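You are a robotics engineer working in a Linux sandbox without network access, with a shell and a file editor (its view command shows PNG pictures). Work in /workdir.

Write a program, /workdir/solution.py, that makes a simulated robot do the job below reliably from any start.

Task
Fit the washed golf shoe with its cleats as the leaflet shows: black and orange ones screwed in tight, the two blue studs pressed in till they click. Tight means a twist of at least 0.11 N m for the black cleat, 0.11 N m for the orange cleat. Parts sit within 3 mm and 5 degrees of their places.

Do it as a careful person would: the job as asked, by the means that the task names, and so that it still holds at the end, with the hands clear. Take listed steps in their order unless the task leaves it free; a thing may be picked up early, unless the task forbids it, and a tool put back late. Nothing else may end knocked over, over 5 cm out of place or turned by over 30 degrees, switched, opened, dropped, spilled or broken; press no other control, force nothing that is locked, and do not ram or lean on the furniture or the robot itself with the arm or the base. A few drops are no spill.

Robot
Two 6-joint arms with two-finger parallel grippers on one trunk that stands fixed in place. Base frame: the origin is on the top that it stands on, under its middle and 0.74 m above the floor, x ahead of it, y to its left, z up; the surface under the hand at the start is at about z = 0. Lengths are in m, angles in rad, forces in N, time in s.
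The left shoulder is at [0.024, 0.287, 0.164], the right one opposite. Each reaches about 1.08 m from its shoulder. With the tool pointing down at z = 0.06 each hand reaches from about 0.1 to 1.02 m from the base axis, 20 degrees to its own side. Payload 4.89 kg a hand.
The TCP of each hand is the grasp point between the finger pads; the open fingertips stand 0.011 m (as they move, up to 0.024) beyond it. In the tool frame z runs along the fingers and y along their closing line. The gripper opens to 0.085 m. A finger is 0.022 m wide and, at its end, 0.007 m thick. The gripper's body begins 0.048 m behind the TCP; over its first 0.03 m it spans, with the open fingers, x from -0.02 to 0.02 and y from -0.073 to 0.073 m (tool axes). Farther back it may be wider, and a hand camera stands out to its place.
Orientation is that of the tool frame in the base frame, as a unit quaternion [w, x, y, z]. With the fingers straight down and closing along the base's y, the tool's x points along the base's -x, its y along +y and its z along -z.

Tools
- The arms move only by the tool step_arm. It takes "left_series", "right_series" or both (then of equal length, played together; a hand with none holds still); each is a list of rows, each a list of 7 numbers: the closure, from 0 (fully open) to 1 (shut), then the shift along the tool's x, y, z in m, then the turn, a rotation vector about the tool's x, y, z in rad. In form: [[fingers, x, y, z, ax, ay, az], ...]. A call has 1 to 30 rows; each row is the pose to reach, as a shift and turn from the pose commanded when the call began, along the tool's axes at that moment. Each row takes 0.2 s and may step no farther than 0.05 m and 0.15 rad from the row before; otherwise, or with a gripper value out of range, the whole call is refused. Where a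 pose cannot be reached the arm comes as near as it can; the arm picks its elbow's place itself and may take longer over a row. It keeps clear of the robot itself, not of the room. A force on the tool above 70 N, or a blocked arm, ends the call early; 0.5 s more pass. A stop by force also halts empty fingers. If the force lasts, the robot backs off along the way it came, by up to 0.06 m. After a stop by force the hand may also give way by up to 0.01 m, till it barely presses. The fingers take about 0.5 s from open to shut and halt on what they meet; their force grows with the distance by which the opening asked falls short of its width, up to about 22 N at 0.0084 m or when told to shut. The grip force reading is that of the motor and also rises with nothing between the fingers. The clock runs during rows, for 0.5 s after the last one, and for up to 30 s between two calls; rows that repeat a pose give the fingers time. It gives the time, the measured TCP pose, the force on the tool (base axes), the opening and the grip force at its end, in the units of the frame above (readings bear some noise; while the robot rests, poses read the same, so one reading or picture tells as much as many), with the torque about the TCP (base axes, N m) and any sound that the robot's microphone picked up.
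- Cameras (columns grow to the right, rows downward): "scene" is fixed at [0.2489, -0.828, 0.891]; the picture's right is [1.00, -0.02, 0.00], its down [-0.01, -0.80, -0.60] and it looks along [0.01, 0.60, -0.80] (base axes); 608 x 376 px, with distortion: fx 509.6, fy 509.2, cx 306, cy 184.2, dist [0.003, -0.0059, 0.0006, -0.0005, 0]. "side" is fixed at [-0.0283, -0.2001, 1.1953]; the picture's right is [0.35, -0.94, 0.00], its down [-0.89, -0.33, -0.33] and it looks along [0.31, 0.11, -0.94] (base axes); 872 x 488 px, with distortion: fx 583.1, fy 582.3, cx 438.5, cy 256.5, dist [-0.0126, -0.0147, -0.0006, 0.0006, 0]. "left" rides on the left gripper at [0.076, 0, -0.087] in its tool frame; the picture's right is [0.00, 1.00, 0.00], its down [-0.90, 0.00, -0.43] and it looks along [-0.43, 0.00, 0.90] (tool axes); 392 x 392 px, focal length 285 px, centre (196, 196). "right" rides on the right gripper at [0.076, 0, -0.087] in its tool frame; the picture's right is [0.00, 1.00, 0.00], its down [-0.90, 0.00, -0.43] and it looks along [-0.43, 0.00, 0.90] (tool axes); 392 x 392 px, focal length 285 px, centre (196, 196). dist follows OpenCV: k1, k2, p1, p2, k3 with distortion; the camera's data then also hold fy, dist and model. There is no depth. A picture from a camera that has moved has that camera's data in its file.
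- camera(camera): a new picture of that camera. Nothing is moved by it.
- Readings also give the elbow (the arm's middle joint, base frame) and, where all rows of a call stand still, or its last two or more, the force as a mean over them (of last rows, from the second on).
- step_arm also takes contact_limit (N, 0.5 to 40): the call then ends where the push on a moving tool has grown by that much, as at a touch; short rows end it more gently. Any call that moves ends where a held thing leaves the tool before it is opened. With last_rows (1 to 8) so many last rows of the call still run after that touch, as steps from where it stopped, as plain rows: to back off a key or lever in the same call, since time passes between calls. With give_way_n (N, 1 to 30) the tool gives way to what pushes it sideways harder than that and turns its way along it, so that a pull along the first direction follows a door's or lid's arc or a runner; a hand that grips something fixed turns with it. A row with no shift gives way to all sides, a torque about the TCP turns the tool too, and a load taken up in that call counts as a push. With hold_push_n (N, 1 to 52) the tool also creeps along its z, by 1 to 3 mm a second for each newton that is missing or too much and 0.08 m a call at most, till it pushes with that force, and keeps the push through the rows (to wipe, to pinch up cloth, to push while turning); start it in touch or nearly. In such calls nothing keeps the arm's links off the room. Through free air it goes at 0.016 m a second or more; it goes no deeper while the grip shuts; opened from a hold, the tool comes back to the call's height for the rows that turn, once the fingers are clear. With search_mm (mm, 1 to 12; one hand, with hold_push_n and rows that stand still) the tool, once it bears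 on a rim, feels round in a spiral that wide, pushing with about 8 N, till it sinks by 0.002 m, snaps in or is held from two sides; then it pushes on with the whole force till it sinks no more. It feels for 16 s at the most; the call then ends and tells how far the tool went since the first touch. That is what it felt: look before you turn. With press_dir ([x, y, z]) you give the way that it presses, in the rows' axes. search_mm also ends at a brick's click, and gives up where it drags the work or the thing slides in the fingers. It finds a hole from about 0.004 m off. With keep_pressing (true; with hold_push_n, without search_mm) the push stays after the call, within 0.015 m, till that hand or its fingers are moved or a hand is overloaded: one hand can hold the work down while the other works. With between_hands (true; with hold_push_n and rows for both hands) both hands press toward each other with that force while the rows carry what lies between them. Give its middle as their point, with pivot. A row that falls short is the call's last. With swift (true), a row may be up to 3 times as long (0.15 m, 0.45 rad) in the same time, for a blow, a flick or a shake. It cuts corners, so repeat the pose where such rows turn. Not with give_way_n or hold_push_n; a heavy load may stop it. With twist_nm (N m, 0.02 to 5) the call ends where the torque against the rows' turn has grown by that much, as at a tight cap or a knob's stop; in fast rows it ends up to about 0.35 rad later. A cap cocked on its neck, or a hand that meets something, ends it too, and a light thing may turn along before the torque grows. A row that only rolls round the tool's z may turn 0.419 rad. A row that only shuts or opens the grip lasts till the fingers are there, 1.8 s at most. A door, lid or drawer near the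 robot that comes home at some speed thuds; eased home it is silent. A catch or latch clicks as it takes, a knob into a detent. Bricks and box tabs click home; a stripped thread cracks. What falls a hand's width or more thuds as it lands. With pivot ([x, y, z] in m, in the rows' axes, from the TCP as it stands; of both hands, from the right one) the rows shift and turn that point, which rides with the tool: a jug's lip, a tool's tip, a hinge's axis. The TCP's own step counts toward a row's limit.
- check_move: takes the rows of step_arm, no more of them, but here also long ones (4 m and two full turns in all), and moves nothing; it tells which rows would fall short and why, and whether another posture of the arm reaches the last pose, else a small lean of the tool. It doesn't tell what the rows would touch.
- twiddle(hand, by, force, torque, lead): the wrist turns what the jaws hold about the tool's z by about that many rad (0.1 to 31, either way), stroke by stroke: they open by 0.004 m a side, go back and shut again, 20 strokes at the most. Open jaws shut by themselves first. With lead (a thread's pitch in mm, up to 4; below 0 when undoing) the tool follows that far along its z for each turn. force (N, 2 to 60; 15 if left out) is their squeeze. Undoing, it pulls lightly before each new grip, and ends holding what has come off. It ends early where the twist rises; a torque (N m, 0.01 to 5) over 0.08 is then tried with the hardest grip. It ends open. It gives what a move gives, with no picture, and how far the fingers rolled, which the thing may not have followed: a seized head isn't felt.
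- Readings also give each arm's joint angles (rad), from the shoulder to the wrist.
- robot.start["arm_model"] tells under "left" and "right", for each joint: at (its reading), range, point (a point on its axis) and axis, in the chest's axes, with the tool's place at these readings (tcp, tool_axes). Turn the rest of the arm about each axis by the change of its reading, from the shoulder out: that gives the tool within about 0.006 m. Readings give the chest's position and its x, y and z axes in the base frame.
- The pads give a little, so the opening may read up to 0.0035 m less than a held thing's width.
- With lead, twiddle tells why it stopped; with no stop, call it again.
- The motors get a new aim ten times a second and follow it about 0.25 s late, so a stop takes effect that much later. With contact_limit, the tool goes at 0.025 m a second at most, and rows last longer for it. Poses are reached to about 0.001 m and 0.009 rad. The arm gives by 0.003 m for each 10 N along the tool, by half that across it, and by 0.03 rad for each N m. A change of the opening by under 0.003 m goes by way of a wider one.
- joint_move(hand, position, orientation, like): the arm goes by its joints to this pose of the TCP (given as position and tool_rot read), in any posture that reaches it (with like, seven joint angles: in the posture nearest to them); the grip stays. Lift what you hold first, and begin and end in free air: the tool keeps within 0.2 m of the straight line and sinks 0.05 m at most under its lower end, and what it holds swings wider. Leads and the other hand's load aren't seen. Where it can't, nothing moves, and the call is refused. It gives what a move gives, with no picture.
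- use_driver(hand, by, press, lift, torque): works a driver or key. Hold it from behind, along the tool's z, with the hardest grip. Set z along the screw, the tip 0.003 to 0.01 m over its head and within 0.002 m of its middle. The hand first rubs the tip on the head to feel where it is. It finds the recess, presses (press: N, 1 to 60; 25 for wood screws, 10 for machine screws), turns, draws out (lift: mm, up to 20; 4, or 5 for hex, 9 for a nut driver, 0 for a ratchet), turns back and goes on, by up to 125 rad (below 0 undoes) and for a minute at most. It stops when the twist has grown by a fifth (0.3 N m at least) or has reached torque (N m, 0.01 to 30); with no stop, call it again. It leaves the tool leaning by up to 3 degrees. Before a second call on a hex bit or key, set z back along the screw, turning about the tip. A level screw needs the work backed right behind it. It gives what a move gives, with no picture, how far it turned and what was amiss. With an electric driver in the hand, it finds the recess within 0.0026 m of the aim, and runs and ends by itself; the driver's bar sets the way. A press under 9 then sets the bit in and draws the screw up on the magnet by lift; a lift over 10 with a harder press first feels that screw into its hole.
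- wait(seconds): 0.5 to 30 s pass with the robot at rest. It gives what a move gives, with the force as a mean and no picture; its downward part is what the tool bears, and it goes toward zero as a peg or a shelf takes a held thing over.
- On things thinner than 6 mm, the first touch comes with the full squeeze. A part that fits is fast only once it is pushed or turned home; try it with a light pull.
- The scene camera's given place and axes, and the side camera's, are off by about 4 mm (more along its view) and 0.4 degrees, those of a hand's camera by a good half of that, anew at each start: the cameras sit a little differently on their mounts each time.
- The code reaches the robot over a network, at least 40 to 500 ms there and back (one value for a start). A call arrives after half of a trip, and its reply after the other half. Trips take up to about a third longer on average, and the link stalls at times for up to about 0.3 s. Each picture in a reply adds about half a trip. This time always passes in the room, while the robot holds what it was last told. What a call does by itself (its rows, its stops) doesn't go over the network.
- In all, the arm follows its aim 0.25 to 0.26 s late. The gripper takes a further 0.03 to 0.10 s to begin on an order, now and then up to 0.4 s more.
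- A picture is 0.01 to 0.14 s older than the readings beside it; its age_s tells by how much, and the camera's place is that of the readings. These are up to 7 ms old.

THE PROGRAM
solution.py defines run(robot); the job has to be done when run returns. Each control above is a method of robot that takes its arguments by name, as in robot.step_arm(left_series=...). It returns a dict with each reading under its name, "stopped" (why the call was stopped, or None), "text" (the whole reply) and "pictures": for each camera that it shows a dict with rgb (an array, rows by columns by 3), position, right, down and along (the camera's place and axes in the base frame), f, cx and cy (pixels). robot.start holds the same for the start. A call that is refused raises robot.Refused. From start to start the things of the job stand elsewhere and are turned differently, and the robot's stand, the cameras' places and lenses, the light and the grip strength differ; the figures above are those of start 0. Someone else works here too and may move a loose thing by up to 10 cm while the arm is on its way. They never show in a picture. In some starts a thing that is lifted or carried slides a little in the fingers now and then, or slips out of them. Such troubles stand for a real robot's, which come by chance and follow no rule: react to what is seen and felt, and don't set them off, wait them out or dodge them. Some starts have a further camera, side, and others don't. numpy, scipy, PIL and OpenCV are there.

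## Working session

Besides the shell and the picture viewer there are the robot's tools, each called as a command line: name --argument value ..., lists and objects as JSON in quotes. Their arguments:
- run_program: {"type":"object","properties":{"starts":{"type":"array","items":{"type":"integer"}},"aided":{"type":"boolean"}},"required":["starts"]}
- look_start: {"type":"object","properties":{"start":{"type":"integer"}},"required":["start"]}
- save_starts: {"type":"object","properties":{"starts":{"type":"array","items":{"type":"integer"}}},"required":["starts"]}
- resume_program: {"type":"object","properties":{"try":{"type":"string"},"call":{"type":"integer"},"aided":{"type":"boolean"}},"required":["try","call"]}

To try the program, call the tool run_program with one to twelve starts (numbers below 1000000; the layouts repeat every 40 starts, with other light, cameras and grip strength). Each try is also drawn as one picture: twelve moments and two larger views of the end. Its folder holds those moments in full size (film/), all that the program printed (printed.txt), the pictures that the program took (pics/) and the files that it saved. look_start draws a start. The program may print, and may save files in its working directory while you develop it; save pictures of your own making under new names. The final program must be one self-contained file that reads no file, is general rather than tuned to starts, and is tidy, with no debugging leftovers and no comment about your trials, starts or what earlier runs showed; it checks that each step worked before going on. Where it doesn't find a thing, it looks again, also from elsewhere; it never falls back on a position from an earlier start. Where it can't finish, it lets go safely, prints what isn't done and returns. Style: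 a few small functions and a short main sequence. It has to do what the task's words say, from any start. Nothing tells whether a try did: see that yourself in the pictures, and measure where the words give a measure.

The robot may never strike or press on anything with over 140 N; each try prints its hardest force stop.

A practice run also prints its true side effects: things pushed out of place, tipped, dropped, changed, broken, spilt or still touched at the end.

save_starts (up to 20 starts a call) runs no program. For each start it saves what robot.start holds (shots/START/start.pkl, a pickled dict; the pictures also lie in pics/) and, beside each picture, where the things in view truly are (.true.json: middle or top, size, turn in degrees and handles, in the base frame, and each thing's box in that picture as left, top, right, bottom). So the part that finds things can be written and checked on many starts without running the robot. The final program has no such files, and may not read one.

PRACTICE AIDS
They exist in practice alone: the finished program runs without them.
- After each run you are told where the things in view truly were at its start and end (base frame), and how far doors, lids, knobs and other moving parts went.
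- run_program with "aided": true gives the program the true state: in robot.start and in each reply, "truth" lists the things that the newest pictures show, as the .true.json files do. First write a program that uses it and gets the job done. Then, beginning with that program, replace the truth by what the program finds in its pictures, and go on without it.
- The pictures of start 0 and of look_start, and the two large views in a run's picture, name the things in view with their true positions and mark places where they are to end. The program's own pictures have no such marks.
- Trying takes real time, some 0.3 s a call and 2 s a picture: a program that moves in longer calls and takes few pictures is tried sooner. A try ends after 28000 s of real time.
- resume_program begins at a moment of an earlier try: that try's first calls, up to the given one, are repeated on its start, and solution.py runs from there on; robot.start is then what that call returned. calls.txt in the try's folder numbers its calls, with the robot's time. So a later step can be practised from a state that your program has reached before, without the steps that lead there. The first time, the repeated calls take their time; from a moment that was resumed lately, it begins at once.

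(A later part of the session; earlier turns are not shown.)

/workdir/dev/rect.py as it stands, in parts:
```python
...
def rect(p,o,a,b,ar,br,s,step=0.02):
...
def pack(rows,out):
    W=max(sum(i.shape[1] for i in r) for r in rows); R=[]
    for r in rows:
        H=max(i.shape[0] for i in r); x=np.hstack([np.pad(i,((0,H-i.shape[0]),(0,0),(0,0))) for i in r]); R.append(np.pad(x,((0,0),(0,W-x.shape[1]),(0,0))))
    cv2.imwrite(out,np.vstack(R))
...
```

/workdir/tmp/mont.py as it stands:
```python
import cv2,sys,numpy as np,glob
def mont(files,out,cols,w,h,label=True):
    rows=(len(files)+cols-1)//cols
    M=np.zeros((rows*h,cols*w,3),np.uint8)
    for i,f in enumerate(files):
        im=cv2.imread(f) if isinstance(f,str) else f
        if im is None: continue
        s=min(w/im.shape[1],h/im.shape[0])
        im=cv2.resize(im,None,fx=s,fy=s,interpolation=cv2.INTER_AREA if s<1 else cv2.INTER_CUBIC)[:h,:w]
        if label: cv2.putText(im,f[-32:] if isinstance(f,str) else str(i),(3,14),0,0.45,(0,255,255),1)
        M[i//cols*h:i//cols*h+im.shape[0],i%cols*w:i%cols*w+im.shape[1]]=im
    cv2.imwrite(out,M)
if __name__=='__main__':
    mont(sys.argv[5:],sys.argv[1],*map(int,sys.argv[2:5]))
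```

View /workdir/tmp/m.png

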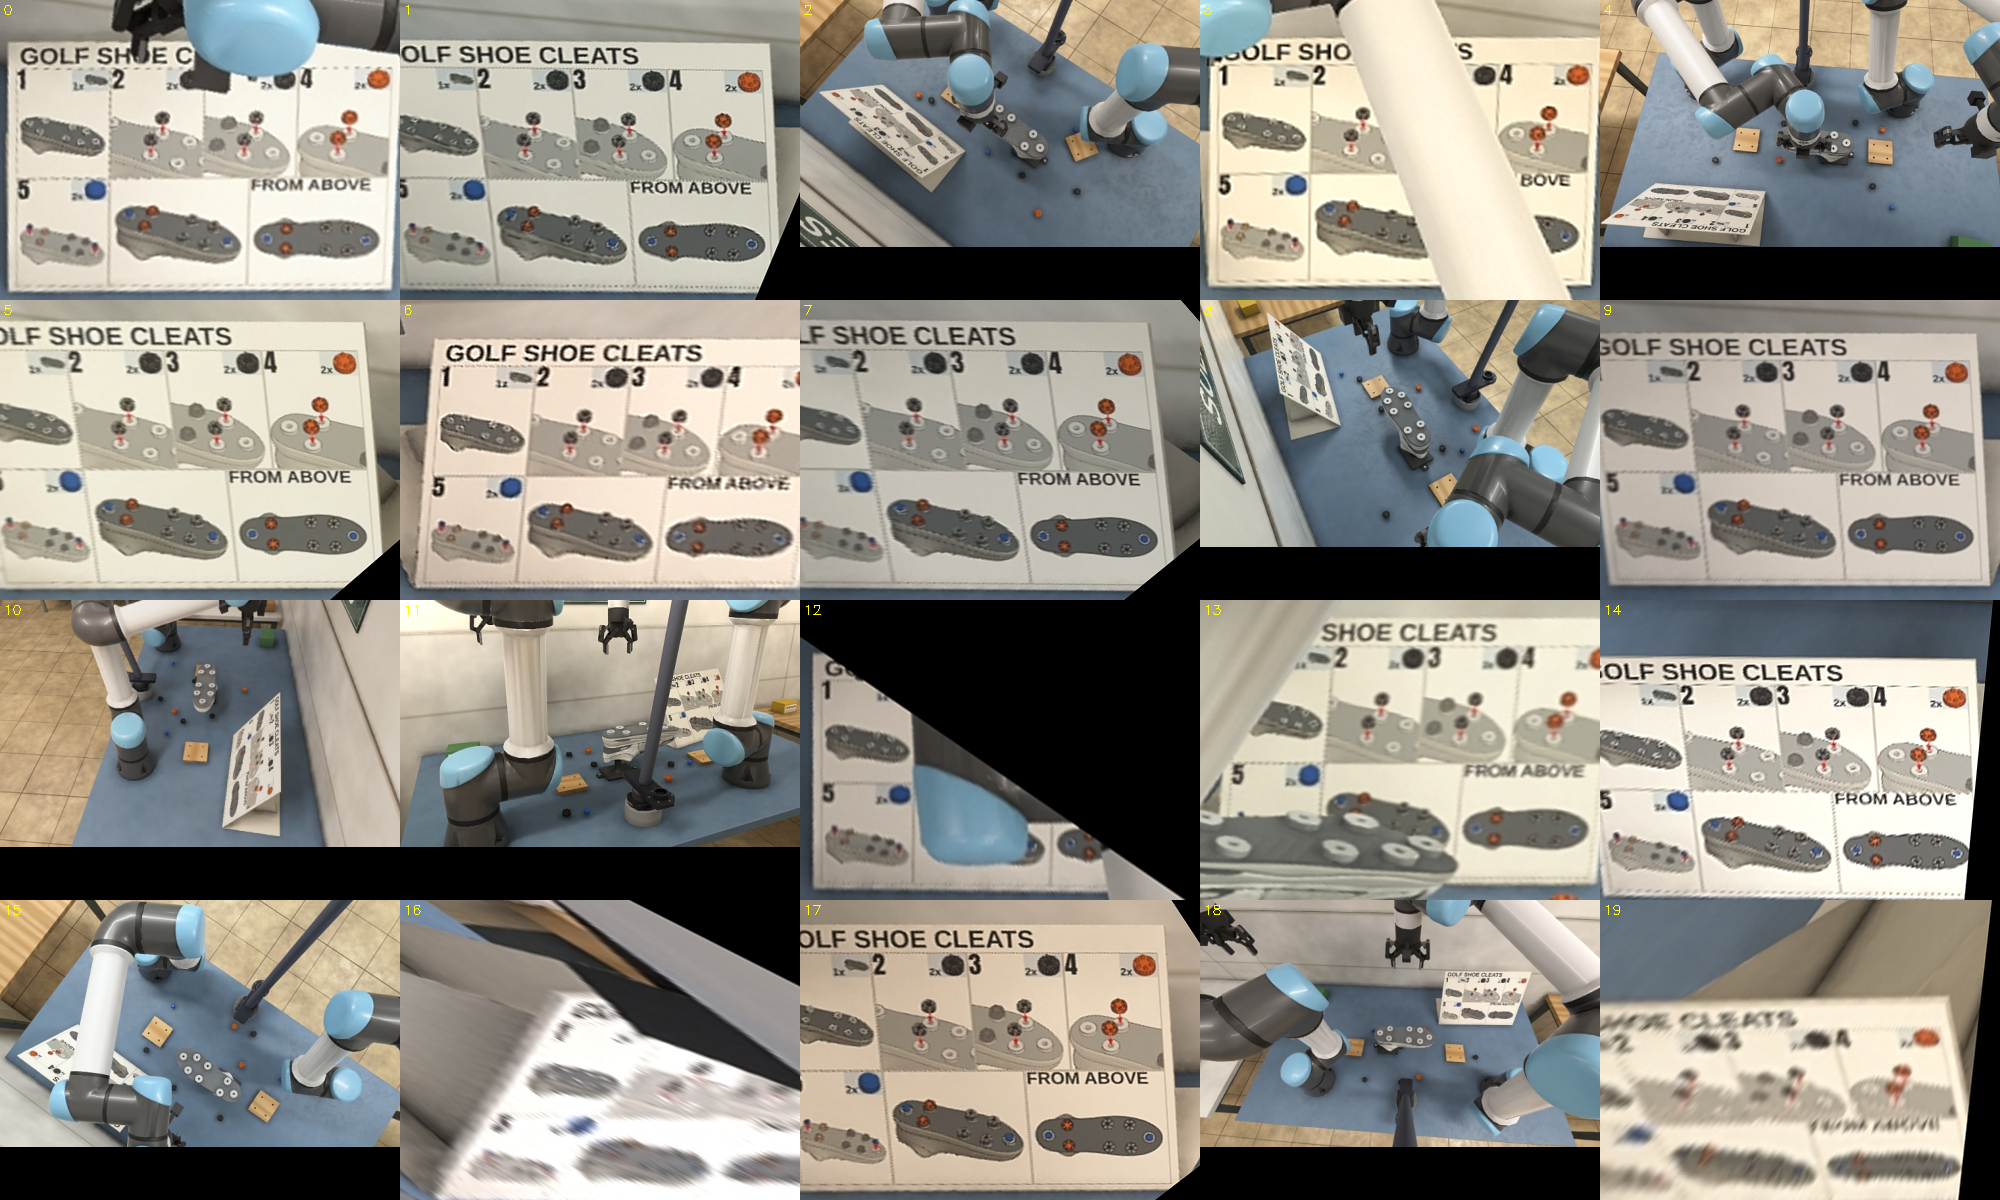

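View /workdir/tmp/m2.png

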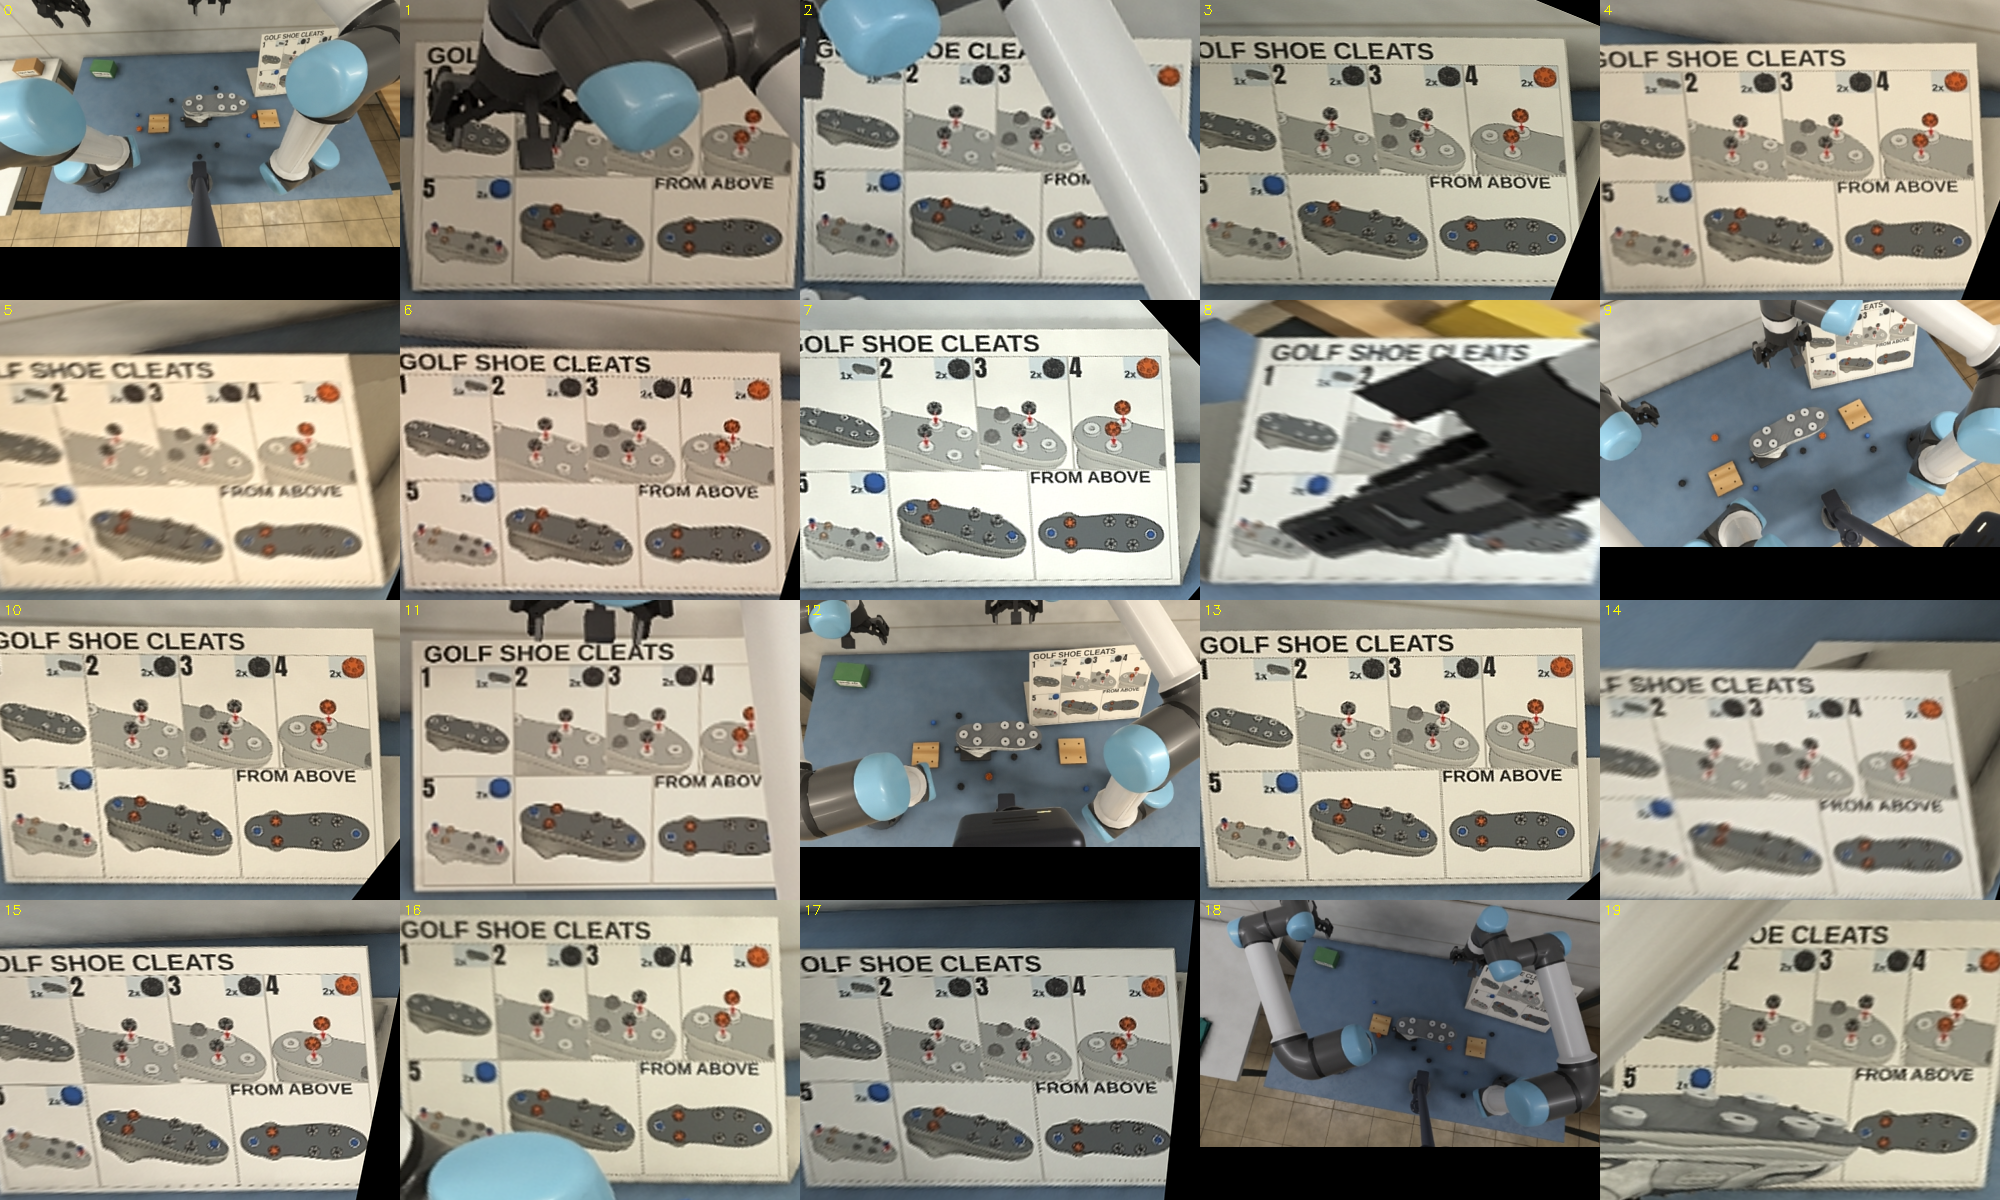

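```bash
cd /workdir; cat dev/e8.py | head -40; python - <<'E'
import sys; sys.path.insert(0,'dev'); sys.path.insert(0,'tmp')
from sock import *
from mont import mont
ims=[]
for s in (2,3,9,12,19,23,34,38,39):
    try: L=pickle.load(open(f'runs/014_start{s}/log.pkl','rb'))
    except Exception as e: print(s,e); continue
    print(s,len(L),[l['tag'] for l in L])
E
```

```text
TILT={(0.541, 0.55): [0.143, 0.247, 0.009], (0.579, 0.29): [0.317, -0.215, 0.011], (0.435, 0.19): [0.251, 0.064, 0.009], (0.503, 0.25): [0.297, 0.13, 0.011], (0.487, 0.35): [0.362, 0.049, 0.01], (0.487, 0.37): [0.427, 0.24, 0.011], (0.532, 0.49): [0.227, -0.308, 0.008], (0.454, 0.14): [0.358, 0.066, 0.011], (0.465, 0.09): [0.18, -0.2, 0.011], (0.491, 0.5): [0.213, 0.242, 0.011], (0.402, 0.54): [0.223, -0.035, 0.011]}

def run(robot):
    b=Bot(robot); p=b.pose('left')[0]
    c=np.array(TILT[min(TILT,key=lambda k:np.hypot(k[0]-p[0],k[1]-p[1]))])
    h='left' if c[1]>0.0 and c[0]>0.2 else 'right'; o='left' if h=='right' else 'right'
    b.go(o,[0.35,0.6 if o=='left' else -0.6,0.42])
    b.go(h,[c[0],c[1],0.35]); 
    b.go(h,[c[0]+0.03,c[1],0.19]); b.pic(h); b.pic('scene'); b.pic('side')
2 3 ['', '', '']
3 3 ['', '', '']
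9 [Errno 2] No such file or directory: 'runs/014_start9/log.pkl'
12 3 ['', '', '']
19 3 ['', '', '']
23 3 ['', '', '']
34 3 ['', '', '']
38 3 ['', '', '']
39 3 ['', '', '']
```

```bash
cd /workdir; python - <<'E'
import pickle,numpy as np
T=pickle.load(open('tmp/truth40.pkl','rb'))
out=[];n=0;far=[]
for s in range(40):
    sh=[t for t in T[s] if t['name']=='golf shoe']
    P=[t for t in T[s] if t['name'] in('black cleat','orange cleat','blue push-in stud')]
    if len(P)!=8: print(s,'parts',len(P))
    c=np.array(sh[0]['centre'])+[-0.0003,0.1135,0]
    for t in P:
        n+=1
        d=(np.array(t['centre'])-c)*1000
        if abs(d[0])<70 and -280<d[1]<70: out.append((abs(round(d[0])),round(d[0]),round(d[1]),s,t['name'][:3],t['tilt'],round(c[0],2),round(c[1],2)))
        p=t['centre']
        r=min(np.hypot(p[0]-.06,abs(p[1])-.42),9); q=np.hypot(p[0],p[1])
        if r<0.18 or q<0.13: far.append((s,t['name'][:3],p[:2],round(r,3),round(q,3)))
print(n)
for o in sorted(out): print(*o[1:])
for f in far: print(*f)
E
```

```text
1 parts 7
15 parts 7
318
0 -180 5 blu 0 0.26 0.03
-1 -256 32 bla 0 0.26 0.13
-5 -238 7 blu 0 0.31 0.13
6 -268 21 bla 0 0.31 0.13
7 -196 28 blu 0 0.26 0.18
-8 -246 2 bla 0 0.31 0.18
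-8 42 35 bla 0 0.31 0.13
12 -260 24 blu 0 0.21 0.13
12 -230 36 bla 0 0.21 0.03
12 -164 39 bla 0 0.26 0.18
-15 -244 4 blu 0 0.31 0.18
15 -174 36 bla 0 0.21 0.03
17 -264 8 bla 0 0.31 0.13
-19 -276 35 bla 0 0.31 0.13
-22 -208 35 ora 0 0.31 0.13
-23 -200 34 blu 0 0.26 0.08
26 -254 27 bla 0 0.31 0.03
-28 -223 11 bla 0 0.26 -0.02
28 -202 13 bla 0 0.26 0.13
-30 -266 6 bla 0 0.21 0.03
30 -215 18 blu 0 0.26 0.13
31 -226 25 bla 0 0.31 0.03
31 -220 22 ora 0 0.26 0.08
32 -232 23 bla 0 0.31 0.13
32 -176 26 bla 0 0.31 0.03
34 -188 19 bla 0 0.31 0.13
34 -170 10 bla 0 0.31 0.03
-35 -271 26 blu 0 0.31 0.03
-35 -218 39 bla 42 0.26 0.18
-37 -166 32 bla 0 0.26 0.13
-38 -228 29 ora 0 0.31 0.13
-39 -200 19 ora 0 0.31 0.13
-39 -166 30 ora 0 0.31 0.03
42 -188 30 bla 0 0.31 0.03
-44 -210 30 blu 0 0.31 0.03
45 -176 37 ora 0 0.31 0.13
-46 -248 38 ora 0 0.26 0.13
-46 -174 33 bla 0 0.31 0.13
49 -240 4 ora 0 0.31 0.18
-50 -186 1 bla 0 0.21 -0.02
50 34 30 ora 40 0.31 0.03
-52 -196 3 ora 0 0.31 0.13
-52 -176 21 bla 0 0.31 0.13
53 -188 31 bla 0 0.31 0.03
54 16 14 bla 36 0.31 0.03
-55 -142 39 blu 0 0.26 0.18
-56 -138 29 bla 0 0.31 0.13
-57 32 9 bla 30 0.31 0.03
-59 -89 24 ora 0 0.21 0.13
-60 -22 13 blu 0 0.26 0.13
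-61 -134 12 blu 0 0.31 0.03
63 -146 14 bla 0 0.31 0.03
66 -236 24 ora 0 0.21 0.13
-67 -190 31 ora 0 0.31 0.03
-67 68 10 bla 0 0.31 0.03
-70 -204 17 bla 0 0.31 0.18
0 ora [0.211, -0.475] 0.161 0.52
1 bla [0.085, -0.041] 0.38 0.094
1 blu [0.08, 0.026] 0.395 0.084
4 ora [0.196, 0.345] 0.155 0.397
5 bla [0.066, -0.103] 0.317 0.122
6 bla [0.081, -0.01] 0.411 0.082
6 ora [0.238, -0.428] 0.178 0.49
6 blu [0.111, -0.306] 0.125 0.326
10 bla [0.094, -0.042] 0.38 0.103
12 bla [0.133, 0.275] 0.162 0.305
13 bla [0.106, 0.315] 0.115 0.332
14 bla [0.104, -0.299] 0.129 0.317
15 bla [0.068, 0.088] 0.332 0.111
15 ora [0.089, 0.004] 0.417 0.089
16 bla [0.106, 0.071] 0.352 0.128
16 bla [0.222, -0.401] 0.163 0.458
18 bla [0.206, 0.353] 0.161 0.409
18 bla [0.074, 0.027] 0.393 0.079
18 bla [0.221, -0.349] 0.176 0.413
18 ora [0.104, -0.06] 0.363 0.12
20 bla [0.116, -0.002] 0.422 0.116
24 bla [0.067, 0.243] 0.177 0.252
24 bla [0.072, 0.041] 0.379 0.083
25 blu [0.168, -0.379] 0.116 0.415
28 bla [0.125, 0.006] 0.419 0.125
29 bla [0.187, 0.31] 0.168 0.362
31 ora [0.121, -0.036] 0.389 0.126
32 ora [0.035, -0.302] 0.121 0.304
32 blu [0.1, -0.278] 0.148 0.295
33 blu [0.083, -0.244] 0.177 0.258
34 ora [0.094, 0.061] 0.361 0.112
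35 bla [0.18, -0.322] 0.155 0.369
36 bla [0.029, -0.278] 0.145 0.28
36 ora [0.08, 0.011] 0.409 0.081
37 bla [0.219, 0.396] 0.161 0.453
```

```bash
cd /workdir; python - <<'E'
import sys; sys.path.insert(0,'dev'); sys.path.insert(0,'tmp')
from rect import *
L=pickle.load(open('runs/006_start0/log.pkl','rb'))
for i,l in enumerate(L): print(i,l['tag'],np.round(l['position'],3),np.round(l['along'],2))
X,Y,Z=np.eye(3)
pack([[rect(L[i],[0.3077,0.0325,0.148],X,Y,(-0.08,0.08),(-0.28,0.06),0.0005) for i in (0,1,3,4)]],'tmp/m.png')
E
```

```text
0 cal [ 0.242 -0.163  0.31 ] [ 0.43  0.   -0.9 ]
1 cal [ 0.247 -0.234  0.288] [ 0.43  0.45 -0.78]
2 cal [ 0.245 -0.082  0.288] [ 0.43 -0.45 -0.79]
3 cal [ 0.176 -0.16   0.257] [ 0.82 -0.   -0.57]
4 cal [ 0.314 -0.16   0.321] [ 0.  0. -1.]
5 cal [ 0.318 -0.019  0.323] [ 0.  0. -1.]
6 cal [ 0.184 -0.019  0.264] [ 0.77 -0.01 -0.63]
7 cal [0.243 0.055 0.288] [ 0.43 -0.45 -0.78]
8 cal [ 0.244 -0.093  0.288] [ 0.43  0.45 -0.78]
9 cal [ 0.306 -0.08   0.309] [-0.01  0.43 -0.9 ]
10 cal [ 0.304 -0.298  0.26 ] [-0.    0.82 -0.57]
11 cal [ 0.368 -0.181  0.307] [-0.42  0.07 -0.9 ]
12 cal [ 0.368 -0.027  0.308] [-0.43  0.08 -0.9 ]
13 cal [ 0.289 -0.231  0.308] [ 0.07  0.42 -0.9 ]
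14 cal [ 0.248 -0.1    0.309] [ 0.43 -0.   -0.9 ]
15 cal [ 0.303 -0.109  0.309] [-0.   -0.42 -0.91]
16 cal [ 0.308 -0.033  0.246] [-0.   -0.87 -0.49]
```

View /workdir/tmp/m.png

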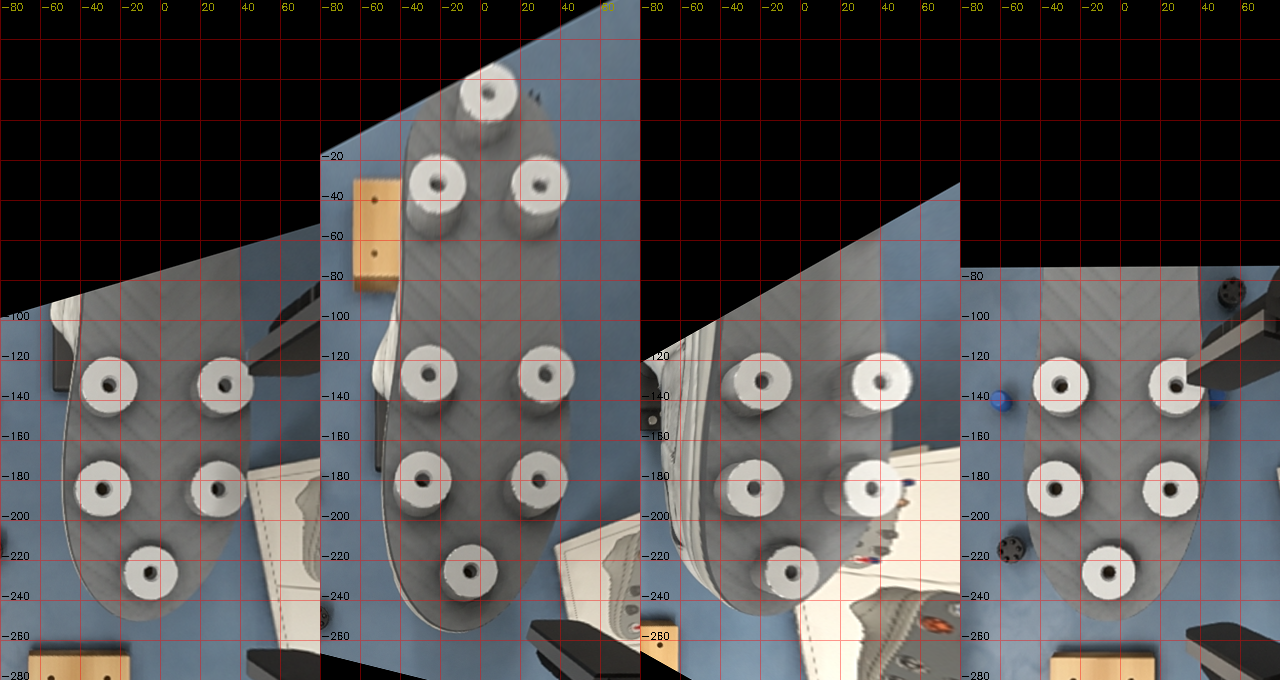

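```bash
mkdir -p /workdir/src; cd /workdir; cat > src/a_head.py <<'E'
"""Fit a golf shoe with its cleats and studs, in the order that the leaflet shows."""
from dataclasses import dataclass, field
from itertools import combinations, permutations, product

import cv2
import numpy as np
from scipy import ndimage, optimize
from scipy.spatial.transform import Rotation

X, Y, Z = np.eye(3)
DOWN = np.diag([-1.0, 1.0, -1.0])


def turn(vector):
    return Rotation.from_rotvec(vector).as_matrix()


def norm(v):
    return np.linalg.norm(v, axis=-1)


def unit(v):
    return v / norm(v)[..., None]


def dot(a, b):
    return (a * b).sum(-1)


def heading(angle):
    return np.stack([np.cos(angle), np.sin(angle), np.zeros_like(angle)], -1)


def steps(a, b, count):
    return np.linspace(np.asarray(a, float), np.asarray(b, float), count)

E
cat > src/b_arm.py <<'E'

# ---------------------------------------------------------------- the arms' geometry

SHOULDER = np.array([0.06, -0.42, 0.164])  # of the right arm; the left one is its mirror image
MIRROR = {"right": np.array([1.0, 1, 1]), "left": np.array([1.0, -1, 1])}
UPPER_ARM, FOREARM, WRIST_OFFSET, WRIST, HAND = 0.425, 0.392, 0.134, 0.1, 0.242
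JOINT_LOW = np.array([-2.9, -1.6, 0.15, -1.1, 0.3, -3.0])
JOINT_HIGH = np.array([2.9, 1.9, 2.82, 4.7, 2.84, 3.0])
FINGERTIP = 0.024  # beyond the TCP


def inverse(side, position, rot):
    """Joint angles for tool poses, elbow up; NaN where there are none."""
    m = MIRROR[side]
    x, z = rot[..., 0] * m, rot[..., 2] * m
    wrist = position * m - HAND * z - SHOULDER
    with np.errstate(invalid="ignore", divide="ignore"):
        pan = np.arctan2(wrist[..., 1], wrist[..., 0]) - np.arcsin(WRIST_OFFSET / norm(wrist[..., :2]))
        out, across = heading(pan), heading(pan + np.pi / 2)
        link = unit(np.cross(z, across))
        reach, rise = dot(wrist - WRIST * link, out), dot(wrist - WRIST * link, Z)
        elbow = np.arccos((reach**2 + rise**2 - UPPER_ARM**2 - FOREARM**2) / (2 * UPPER_ARM * FOREARM))
        lift = np.arctan2(reach, rise) - np.arctan2(FOREARM * np.sin(elbow), UPPER_ARM + FOREARM * np.cos(elbow))
        pitch = lift + elbow + np.arctan2(link[..., 2], dot(link, out))
        roll = np.arctan2(-dot(x, np.cross(z, link)), -dot(x, link))
        q = np.stack([pan, lift, elbow, pitch, np.arccos(dot(z, across)), roll], -1)
    return np.where(((q > JOINT_LOW) & (q < JOINT_HIGH)).all(-1, keepdims=True), q, np.nan)


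def forward(side, q):
    """Tool position, tool rotation and the links (as capsules) at these joint angles."""
    pan, lift, bend, pitch, swing, roll = np.moveaxis(q[..., None], -2, 0)
    out, across = heading(pan[..., 0]), heading(pan[..., 0] + np.pi / 2)
    elbow = SHOULDER + UPPER_ARM * (out * np.sin(lift) + Z * np.cos(lift))
    end = elbow + FOREARM * (out * np.sin(lift + bend) + Z * np.cos(lift + bend))
    link = out * np.cos(lift + bend - pitch) - Z * np.sin(lift + bend - pitch)
    z = np.cos(swing) * across + np.sin(swing) * np.cross(across, link)
    x = -np.cos(roll) * link - np.sin(roll) * np.cross(z, link)
    knuckle = end + WRIST_OFFSET * across
    wrist = knuckle + WRIST * link
    base, m = SHOULDER + 0 * out, MIRROR[side]
    links = [(base - 0.164 * Z, base, 0.066), (base, base + 0.16 * across, 0.062),
             (base + 0.138 * across, elbow + 0.138 * across, 0.054), (elbow, elbow + 0.15 * across, 0.06),
             (elbow + 0.007 * across, end + 0.007 * across, 0.042), (end - 0.02 * across, knuckle, 0.043),
             (knuckle - 0.025 * link, wrist, 0.043), (wrist - 0.025 * z, wrist + 0.125 * z, 0.041)]
    rot = np.stack([x * m, np.cross(z * m, x * m), z * m], -1)
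    return (wrist + HAND * z) * m, rot, [(a * m, b * m, r) for a, b, r in links]


def hand_spheres(opening):
    """The gripper and its camera as spheres (x, y, z, radius) in the tool frame."""
    h = opening / 2
    finger = [(x, h + 0.0035, z, 0.0035) for x in (-0.0078, 0, 0.0078) for z in (0.021, 0.014, 0.007)]
    finger += [(x, h + 0.007, z, 0.008) for x in (-0.005, 0.005) for z in (-0.002, -0.012)]
    finger += list(steps((0, h + 0.014, -0.024, 0.015), (0, 0.055, -0.069, 0.018), 4))
    finger += [(0, 0.022, -0.066, 0.022), (0, 0.018, -0.088, 0.024), (-0.046, 0.007, -0.09, 0.014),
               (-0.046, 0.007, -0.108, 0.014)]
    body = [(0, 0, -0.066, 0.021), (0, 0, -0.112, 0.039), (0.083, 0, -0.097, 0.02), (0.055, 0, -0.114, 0.01)]
    return np.vstack([finger, np.array(finger) * [1, -1, 1, 1], body])


def capsule(a, b, radius):
    """The distance function of a capsule."""
    a, span = np.asarray(a, float)[..., None, :], (np.asarray(b, float) - a)[..., None, :]

    def distance(p):
        along = np.clip(dot(p - a, span) / (dot(span, span) + 1e-12), 0, 1)
        return norm(p - a - along[..., None] * span) - radius
    return distance


def box(low, high, origin=np.zeros(3), rot=np.eye(3), rounding=0.0):
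    """The distance function of a box, given in a frame of its own."""
    middle, half = np.add(low, high) / 2, np.subtract(high, low) / 2 - rounding

    def distance(p):
        d = np.abs((p - origin) @ rot - middle) - half
        return norm(np.maximum(d, 0)) + np.minimum(d.max(-1), 0) - rounding
    return distance


MAST = [capsule((0, 0, -0.05), (0, 0, 0.035), 0.054), box((-0.125, -0.03, 0.075), (0.077, 0.03, 0.122)),
        capsule((0, 0, 0.11), (-0.16, 0, 0.78), 0.023), box((-0.2, -0.11, 0.74), (-0.05, 0.11, 0.9))]


def clearance(side, q, opening, obstacles):
    """For each row of joint angles, the least gap from the arm to the obstacles and to itself."""
    position, rot, links = forward(side, q)
    hand = hand_spheres(opening)
    centres = [position[:, None] + np.einsum("nij,kj->nki", rot, hand[:, :3])]
    radii = [hand[:, 3]]
    for (a, b, radius), count in zip(links[:0:-1], (6, 4, 5, 11, 3, 9, 3)):
        centres.append(np.moveaxis(steps(a, b, count), 0, 1))
        radii.append(np.full(count, radius))
    ends = np.cumsum([len(r) for r in radii])
    centres, radii = np.concatenate(centres, 1), np.concatenate(radii)
    checks = [(shape, ends[-1]) for shape in obstacles]
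    checks += [(capsule(*link), ends[3]) for link in links[:3]] + [(capsule(*links[4]), ends[0])]
    gaps = [(shape(centres[:, :n]) - radii[:n]).min(1) for shape, n in checks]
    return np.nan_to_num(np.min(gaps, 0), nan=-1.0)

E
cat > tmp/t1.py <<'E'
import pickle,time
for f in ('a_head','b_arm'): exec(open(f'src/{f}.py').read())
np.set_printoptions(precision=4,suppress=True,linewidth=200)
import glob
worst=0
for f in glob.glob('runs/0*/log.pkl'):
    for l in pickle.load(open(f,'rb')):
        r=l['read']
        for h in('left','right'):
            w,x,y,z=r[h+'_tool_rot'];R=Rotation.from_quat([x,y,z,w]).as_matrix();p=np.array(r[h+'_position'])
            q=inverse(h,p,R); qq=np.delete(r[h+'_joint angles'],2)
            p2,R2,_=forward(h,qq)
            e=np.abs(q-qq).max()
            if not e<0.02 or norm(p2-p)>0.003: print(f,h,q,qq,p2-p,np.abs(R2-R).max())
            worst=max(worst,norm(p2-p))
print(worst)
E
python tmp/t1.py | tail -20
```

```text
runs/015_start0/log.pkl left [nan nan nan nan nan nan] [-0.024 -0.3    2.051  0.154  0.026 -0.026] [ 0.0001  0.0001 -0.0003] 0.0019912096551381224
runs/015_start0/log.pkl left [nan nan nan nan nan nan] [-0.024 -0.3    2.051  0.157  0.028 -0.023] [ 0.      0.     -0.0004] 0.0011955771805669602
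runs/007_start0/log.pkl left [nan nan nan nan nan nan] [ 0.346 -0.016  2.093  0.496 -0.344 -0.007] [-0.0007 -0.0003 -0.    ] 0.002014514728658212
runs/007_start0/log.pkl left [nan nan nan nan nan nan] [ 0.347 -0.017  2.093  0.504 -0.347 -0.003] [ 0.      0.0002 -0.0001] 0.0021319161910643043
runs/008_start9/log.pkl left [nan nan nan nan nan nan] [ 0.346 -0.007  2.103  0.518 -0.349 -0.009] [-0.      0.0002 -0.0003] 0.0017747717521296256
runs/008_start9/log.pkl left [nan nan nan nan nan nan] [ 0.347 -0.003  2.103  0.522 -0.346 -0.005] [-0.0001  0.0001 -0.0004] 0.0017763087804975892
0.0010232611754539345
```

```bash
cd /workdir; cat > tmp/t2.py <<'E'
import pickle,time
for f in ('a_head','b_arm'): exec(open(f'src/{f}.py').read())
np.set_printoptions(precision=3,suppress=True,linewidth=200)
T=pickle.load(open('tmp/truth40.pkl','rb'))
SHOE=[((-.05,-.11,.05),(.05,.026,.175),.022),((-.049,-.205,.068),(.044,-.06,.19),.036),((-.047,-.257,.088),(.041,-.15,.19),.04),
((-.046,-.086,-.01),(.046,.026,.011),0),((-.013,-.111,-.01),(.013,.051,.009),0),((-.022,-.052,-.02),(.022,-.008,.07),.02)]
yaw,lean=[g.ravel() for g in np.meshgrid(np.radians(np.arange(0,360,15)),np.radians([0,10,-10,20,-20,30,-30,38,-38,44,-44,50,-50,56,60,63]))]
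R=turn(yaw[:,None]*Z)@DOWN@turn(lean[:,None]*Y)
print(R[-24,:,0],R[-24,:,2])
off=np.stack([-0.007*np.sin(lean),0*lean,0.022-0.002*abs(np.sin(lean))],-1)
res=[]
for s in range(40):
    sh=[t for t in T[s] if t['name']=='golf shoe']
    P=[t for t in T[s] if t['name'] in('black cleat','orange cleat','blue push-in stud')]
    c=np.array(sh[0]['centre'])+[-0.0003,0.1135,0]; c[2]=0
    fixed=MAST+[box(a,b,c,rounding=r) for a,b,r in SHOE]+[lambda p:p[...,2]+0.003,lambda p:c[0]+0.39-p[...,0]]
    for t in T[s]:
        if 'rack' in t['name']: fixed.append(box((-.047,-.047,-.01),(.047,.047,.014),np.array([*t['centre'][:2],0]),turn(Z*np.radians(t['yaw']))))
    for t in P:
        stud='stud' in t['name']
        ob=fixed+[capsule([*o['centre'][:2],.008],[*o['centre'][:2],.01],.013) for o in P if o is not t]
        best=[]
        for h,o in(('right','left'),('left','right')):
            park=forward(o,np.array([-0.9,0.0,1.4,1.4,1.57,0]))[2]
            p=np.array([*t['centre'][:2],0.011 if stud else 0.010])-np.einsum('nij,nj->ni',R,off)
            ob2=ob+[capsule(*l) for l in park]
            g=clearance(h,inverse(h,p,R),0.032 if stud else 0.038,ob2)
            g=np.minimum(g,clearance(h,inverse(h,p-0.04*R[:,:,2],R),0.038,ob2))
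            ok=g>0.005
            i=np.argmax(ok) if ok.any() else np.argmax(g)
            best.append((not ok.any(),abs(lean[i]) if ok.any() else -g[i],h,round(np.degrees(yaw[i])),round(np.degrees(lean[i])),round(g[i],4),int(ok.sum())))
        b=min(best)
        res.append(b)
        if b[0] or abs(b[4])>20: print(s,t['name'][:3],t['centre'][:2],np.round((np.array(t['centre'])-c)[:2]*1000),'BAD' if b[0] else '',[x[2:] for x in best])
import collections
print(collections.Counter((b[0],b[4]) for b in res))
E
time python tmp/t2.py | sed 's/np.float64//g'
```

```text
[-0.454  0.     0.891] [-0.891  0.    -0.454]
1 bla [0.085, -0.041] [-123.  -24.]  [('right', 255, 20, (0.0007), 0), ('left', 255, 38, (0.005), 7)]
1 bla [0.158, -0.204] [ -50. -186.]  [('right', 330, -44, (0.0072), 9), ('left', 15, -38, (0.0072), 15)]
2 bla [0.3, -0.064] [  -8. -246.]  [('right', 90, -44, (0.0072), 23), ('left', 45, -44, (0.0066), 20)]
3 ora [0.256, -0.063] [ -52. -196.]  [('right', 0, -38, (0.0072), 17), ('left', 0, -38, (0.0072), 14)]
4 ora [0.357, -0.058] [  49. -240.]  [('right', 120, -30, (0.0074), 80), ('left', 120, -30, (0.0073), 72)]
4 blu [0.293, -0.062] [ -15. -244.]  [('right', 30, -44, (0.0081), 16), ('left', 45, -44, (0.0082), 11)]
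5 blu [0.258, -0.147] [   0. -180.] BAD [('right', 0, 63, (0.0012), 0), ('left', 0, 63, (0.0012), 0)]
6 bla [0.081, -0.01] [-127.  -42.] BAD [('right', 75, 44, (-0.0096), 0), ('left', 270, 56, (-0.004), 0)]
6 bla [0.178, -0.234] [ -30. -266.]  [('right', 135, -38, (0.0072), 16), ('left', 165, -50, (0.0064), 8)]
6 blu [0.111, -0.306] [ -97. -338.]  [('right', 90, 30, (0.0084), 31), ('left', 330, -44, (0.0082), 3)]
7 blu [0.303, -0.106] [  -5. -238.]  [('right', 90, -44, (0.0078), 18), ('left', 90, -44, (0.0078), 17)]
8 bla [0.325, -0.132] [  17. -264.]  [('right', 90, -30, (0.0068), 63), ('left', 90, -30, (0.0068), 54)]
9 bla [0.251, 0.064] [-57.  32.]  [('right', 300, -30, (0.006), 17), ('left', 300, -30, (0.006), 15)]
10 bla [0.342, -0.138] [  34. -170.]  [('right', 150, -44, (0.0072), 24), ('left', 150, -44, (0.0072), 19)]
11 bla [0.23, -0.241] [ -28. -223.] BAD [('right', 300, 63, (0.002), 0), ('left', 180, 60, (0.0005), 0)]
12 ora [0.297, 0.13] [-11.  98.] BAD [('right', 90, 56, (-0.0019), 0), ('left', 270, -10, (-0.0021), 0)]
12 blu [0.247, -0.101] [ -61. -134.]  [('right', 0, -30, (0.0083), 25), ('left', 0, -30, (0.0084), 14)]
13 bla [0.106, 0.315] [-152.  182.]  [('right', 45, -38, (0.0072), 4), ('left', 255, 30, (0.0073), 65)]
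13 bla [0.259, -0.149] [   1. -282.]  [('right', 105, -30, (0.0074), 71), ('left', 30, -30, (0.0073), 54)]
13 bla [0.286, -0.07] [  28. -202.]  [('right', 150, -44, (0.0059), 28), ('left', 150, -44, (0.0059), 26)]
13 ora [0.185, 0.038] [-73. -94.]  [('right', 135, 50, (0.005), 5), ('left', 345, -30, (0.0074), 1)]
13 blu [0.198, 0.111] [-60. -22.]  [('right', 345, -30, (0.0021), 0), ('left', 180, 44, (0.006), 7)]
14 bla [0.362, 0.049] [54. 16.]  [('right', 15, 44, (0.0055), 8), ('left', 15, 44, (0.0055), 12)]
14 bla [0.371, -0.113] [  63. -146.]  [('right', 135, -30, (0.0074), 58), ('left', 150, -30, (0.0074), 46)]
17 bla [0.238, -0.021] [ -70. -204.]  [('right', 15, -30, (0.0073), 29), ('left', 15, -30, (0.0073), 31)]
18 bla [0.074, 0.027] [-184. -106.]  [('right', 30, 30, (0.0074), 3), ('left', 30, 30, (0.0074), 3)]
18 blu [0.288, -0.082] [  30. -215.]  [('right', 135, -44, (0.0072), 35), ('left', 150, -44, (0.0082), 32)]
19 bla [0.342, -0.056] [  34. -188.]  [('right', 165, -38, (0.0051), 27), ('left', 165, -38, (0.0051), 24)]
19 ora [0.269, -0.068] [ -39. -200.]  [('right', 0, -38, (0.0063), 10), ('left', 0, -38, (0.0063), 8)]
21 bla [0.256, -0.043] [ -52. -176.]  [('right', 15, -38, (0.0072), 14), ('left', 15, -38, (0.0072), 16)]
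21 bla [0.314, -0.135] [   6. -268.]  [('right', 75, -30, (0.0069), 52), ('left', 75, -30, (0.0069), 43)]
22 ora [0.289, -0.137] [  31. -220.]  [('right', 120, -44, (0.0064), 25), ('left', 150, -44, (0.0072), 22)]
23 bla [0.34, -0.099] [  32. -232.]  [('right', 135, -38, (0.0071), 50), ('left', 150, -38, (0.0072), 47)]
24 bla [0.072, 0.041] [-136.  -92.] BAD [('right', 75, 20, (0.0034), 0), ('left', 75, 20, (0.0034), 0)]
24 ora [0.149, 0.044] [-59. -89.] BAD [('right', 150, 63, (-0.0036), 0), ('left', 150, 60, (-0.0025), 0)]
24 blu [0.22, -0.127] [  12. -260.]  [('right', 120, -38, (0.0082), 34), ('left', 135, -38, (0.0082), 29)]
25 bla [0.339, -0.193] [  31. -226.]  [('right', 150, -38, (0.005), 39), ('left', 150, -38, (0.005), 22)]
25 blu [0.168, -0.379] [-140. -412.]  [('right', 30, 30, (0.0072), 70), ('left', 180, -50, (-0.0011), 0)]
26 bla [0.34, -0.143] [  32. -176.]  [('right', 150, -44, (0.0072), 22), ('left', 150, -44, (0.0072), 19)]
26 blu [0.273, -0.239] [ -35. -271.]  [('right', 105, -30, (0.0083), 37), ('left', 135, -30, (0.0061), 14)]
27 bla [0.334, -0.221] [  26. -254.]  [('right', 90, -38, (0.0072), 43), ('left', 90, -38, (0.0072), 20)]
28 blu [0.265, -0.013] [   7. -196.]  [('right', 0, 63, (0.0088), 3), ('left', 0, 63, (0.0088), 3)]
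29 bla [0.252, -0.005] [ -56. -138.]  [('right', 0, -30, (0.0053), 11), ('left', 0, -30, (0.0053), 16)]
29 ora [0.27, -0.095] [ -38. -228.]  [('right', 0, -38, (0.0054), 18), ('left', 15, -38, (0.0071), 11)]
30 bla [0.35, -0.155] [  42. -188.]  [('right', 150, -38, (0.0072), 36), ('left', 150, -38, (0.0072), 27)]
30 ora [0.358, 0.066] [50. 34.]  [('right', 240, -30, (0.0073), 24), ('left', 225, -30, (0.0073), 33)]
30 ora [0.269, -0.134] [ -39. -166.]  [('right', 345, -44, (0.0052), 2), ('left', 0, -38, (0.0043), 0)]
30 blu [0.264, -0.178] [ -44. -210.]  [('right', 345, -38, (0.008), 4), ('left', 0, -38, (0.0069), 9)]
31 bla [0.361, -0.156] [  53. -188.]  [('right', 150, -30, (0.0057), 56), ('left', 150, -30, (0.0057), 41)]
31 ora [0.241, -0.158] [ -67. -190.]  [('right', 0, -30, (0.0074), 20), ('left', 0, -30, (0.0074), 15)]
32 bla [0.257, -0.124] [  -1. -256.]  [('right', 105, -38, (0.0072), 34), ('left', 105, -38, (0.0072), 27)]
32 bla [0.221, -0.034] [ -37. -166.]  [('right', 15, -44, (0.0072), 5), ('left', 45, -50, (0.0073), 1)]
33 bla [0.262, -0.041] [ -46. -174.]  [('right', 0, -38, (0.0072), 10), ('left', 0, -38, (0.0072), 12)]
34 blu [0.235, -0.117] [ -23. -200.]  [('right', 0, -50, (0.0083), 4), ('left', 210, 60, (0.0031), 0)]
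35 bla [0.3, 0.175] [-8. 42.] BAD [('right', 255, -30, (-0.0015), 0), ('left', 255, -30, (-0.0015), 0)]
35 bla [0.289, -0.144] [ -19. -276.]  [('right', 15, -30, (0.0073), 63), ('left', 30, -30, (0.0074), 44)]
35 ora [0.286, -0.075] [ -22. -208.]  [('right', 0, -50, (0.0073), 5), ('left', 210, 60, (0.0068), 1)]
36 bla [0.223, -0.142] [  15. -174.]  [('right', 165, -50, (0.0073), 8), ('left', 165, -50, (0.0073), 6)]
36 bla [0.22, -0.198] [  12. -230.]  [('right', 120, -50, (0.0073), 18), ('left', 135, -50, (0.0073), 12)]
36 ora [0.08, 0.011] [-128.  -22.] BAD [('right', 90, 56, (-0.0041), 0), ('left', 75, 30, (-0.0043), 0)]
37 ora [0.353, -0.043] [  45. -176.]  [('right', 135, -38, (0.0055), 31), ('left', 165, -38, (0.0072), 24)]
38 ora [0.212, -0.115] [ -46. -248.]  [('right', 15, -30, (0.0052), 21), ('left', 15, -30, (0.0052), 18)]
39 bla [0.27, 0.018] [  12. -164.]  [('right', 180, -50, (0.0059), 3), ('left', 180, -50, (0.0059), 3)]
39 bla [0.328, 0.031] [  70. -152.]  [('right', 135, -30, (0.0074), 70), ('left', 165, -30, (0.0074), 66)]
39 bla [0.223, -0.035] [ -35. -218.] BAD [('right', 285, 63, (-0.0031), 0), ('left', 285, 63, (-0.0031), 0)]
39 blu [0.203, 0.04] [ -55. -142.]  [('right', 45, -38, (0.005), 3), ('left', 45, -38, (0.005), 5)]
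Counter({(False, 0): 169, (False, -20): 24, (False, 10): 24, (False, -10): 22, (False, -38): 17, (False, -30): 17, (False, 20): 13, (False, -44): 10, (False, -50): 5, (False, 30): 4, (True, 63): 3, (True, 56): 3, (False, 44): 2, (False, 38): 1, (True, 20): 1, (True, 60): 1, (False, 63): 1, (True, -30): 1})
real	2m11.893s
user	1m54.892s
sys	0m16.277s
```

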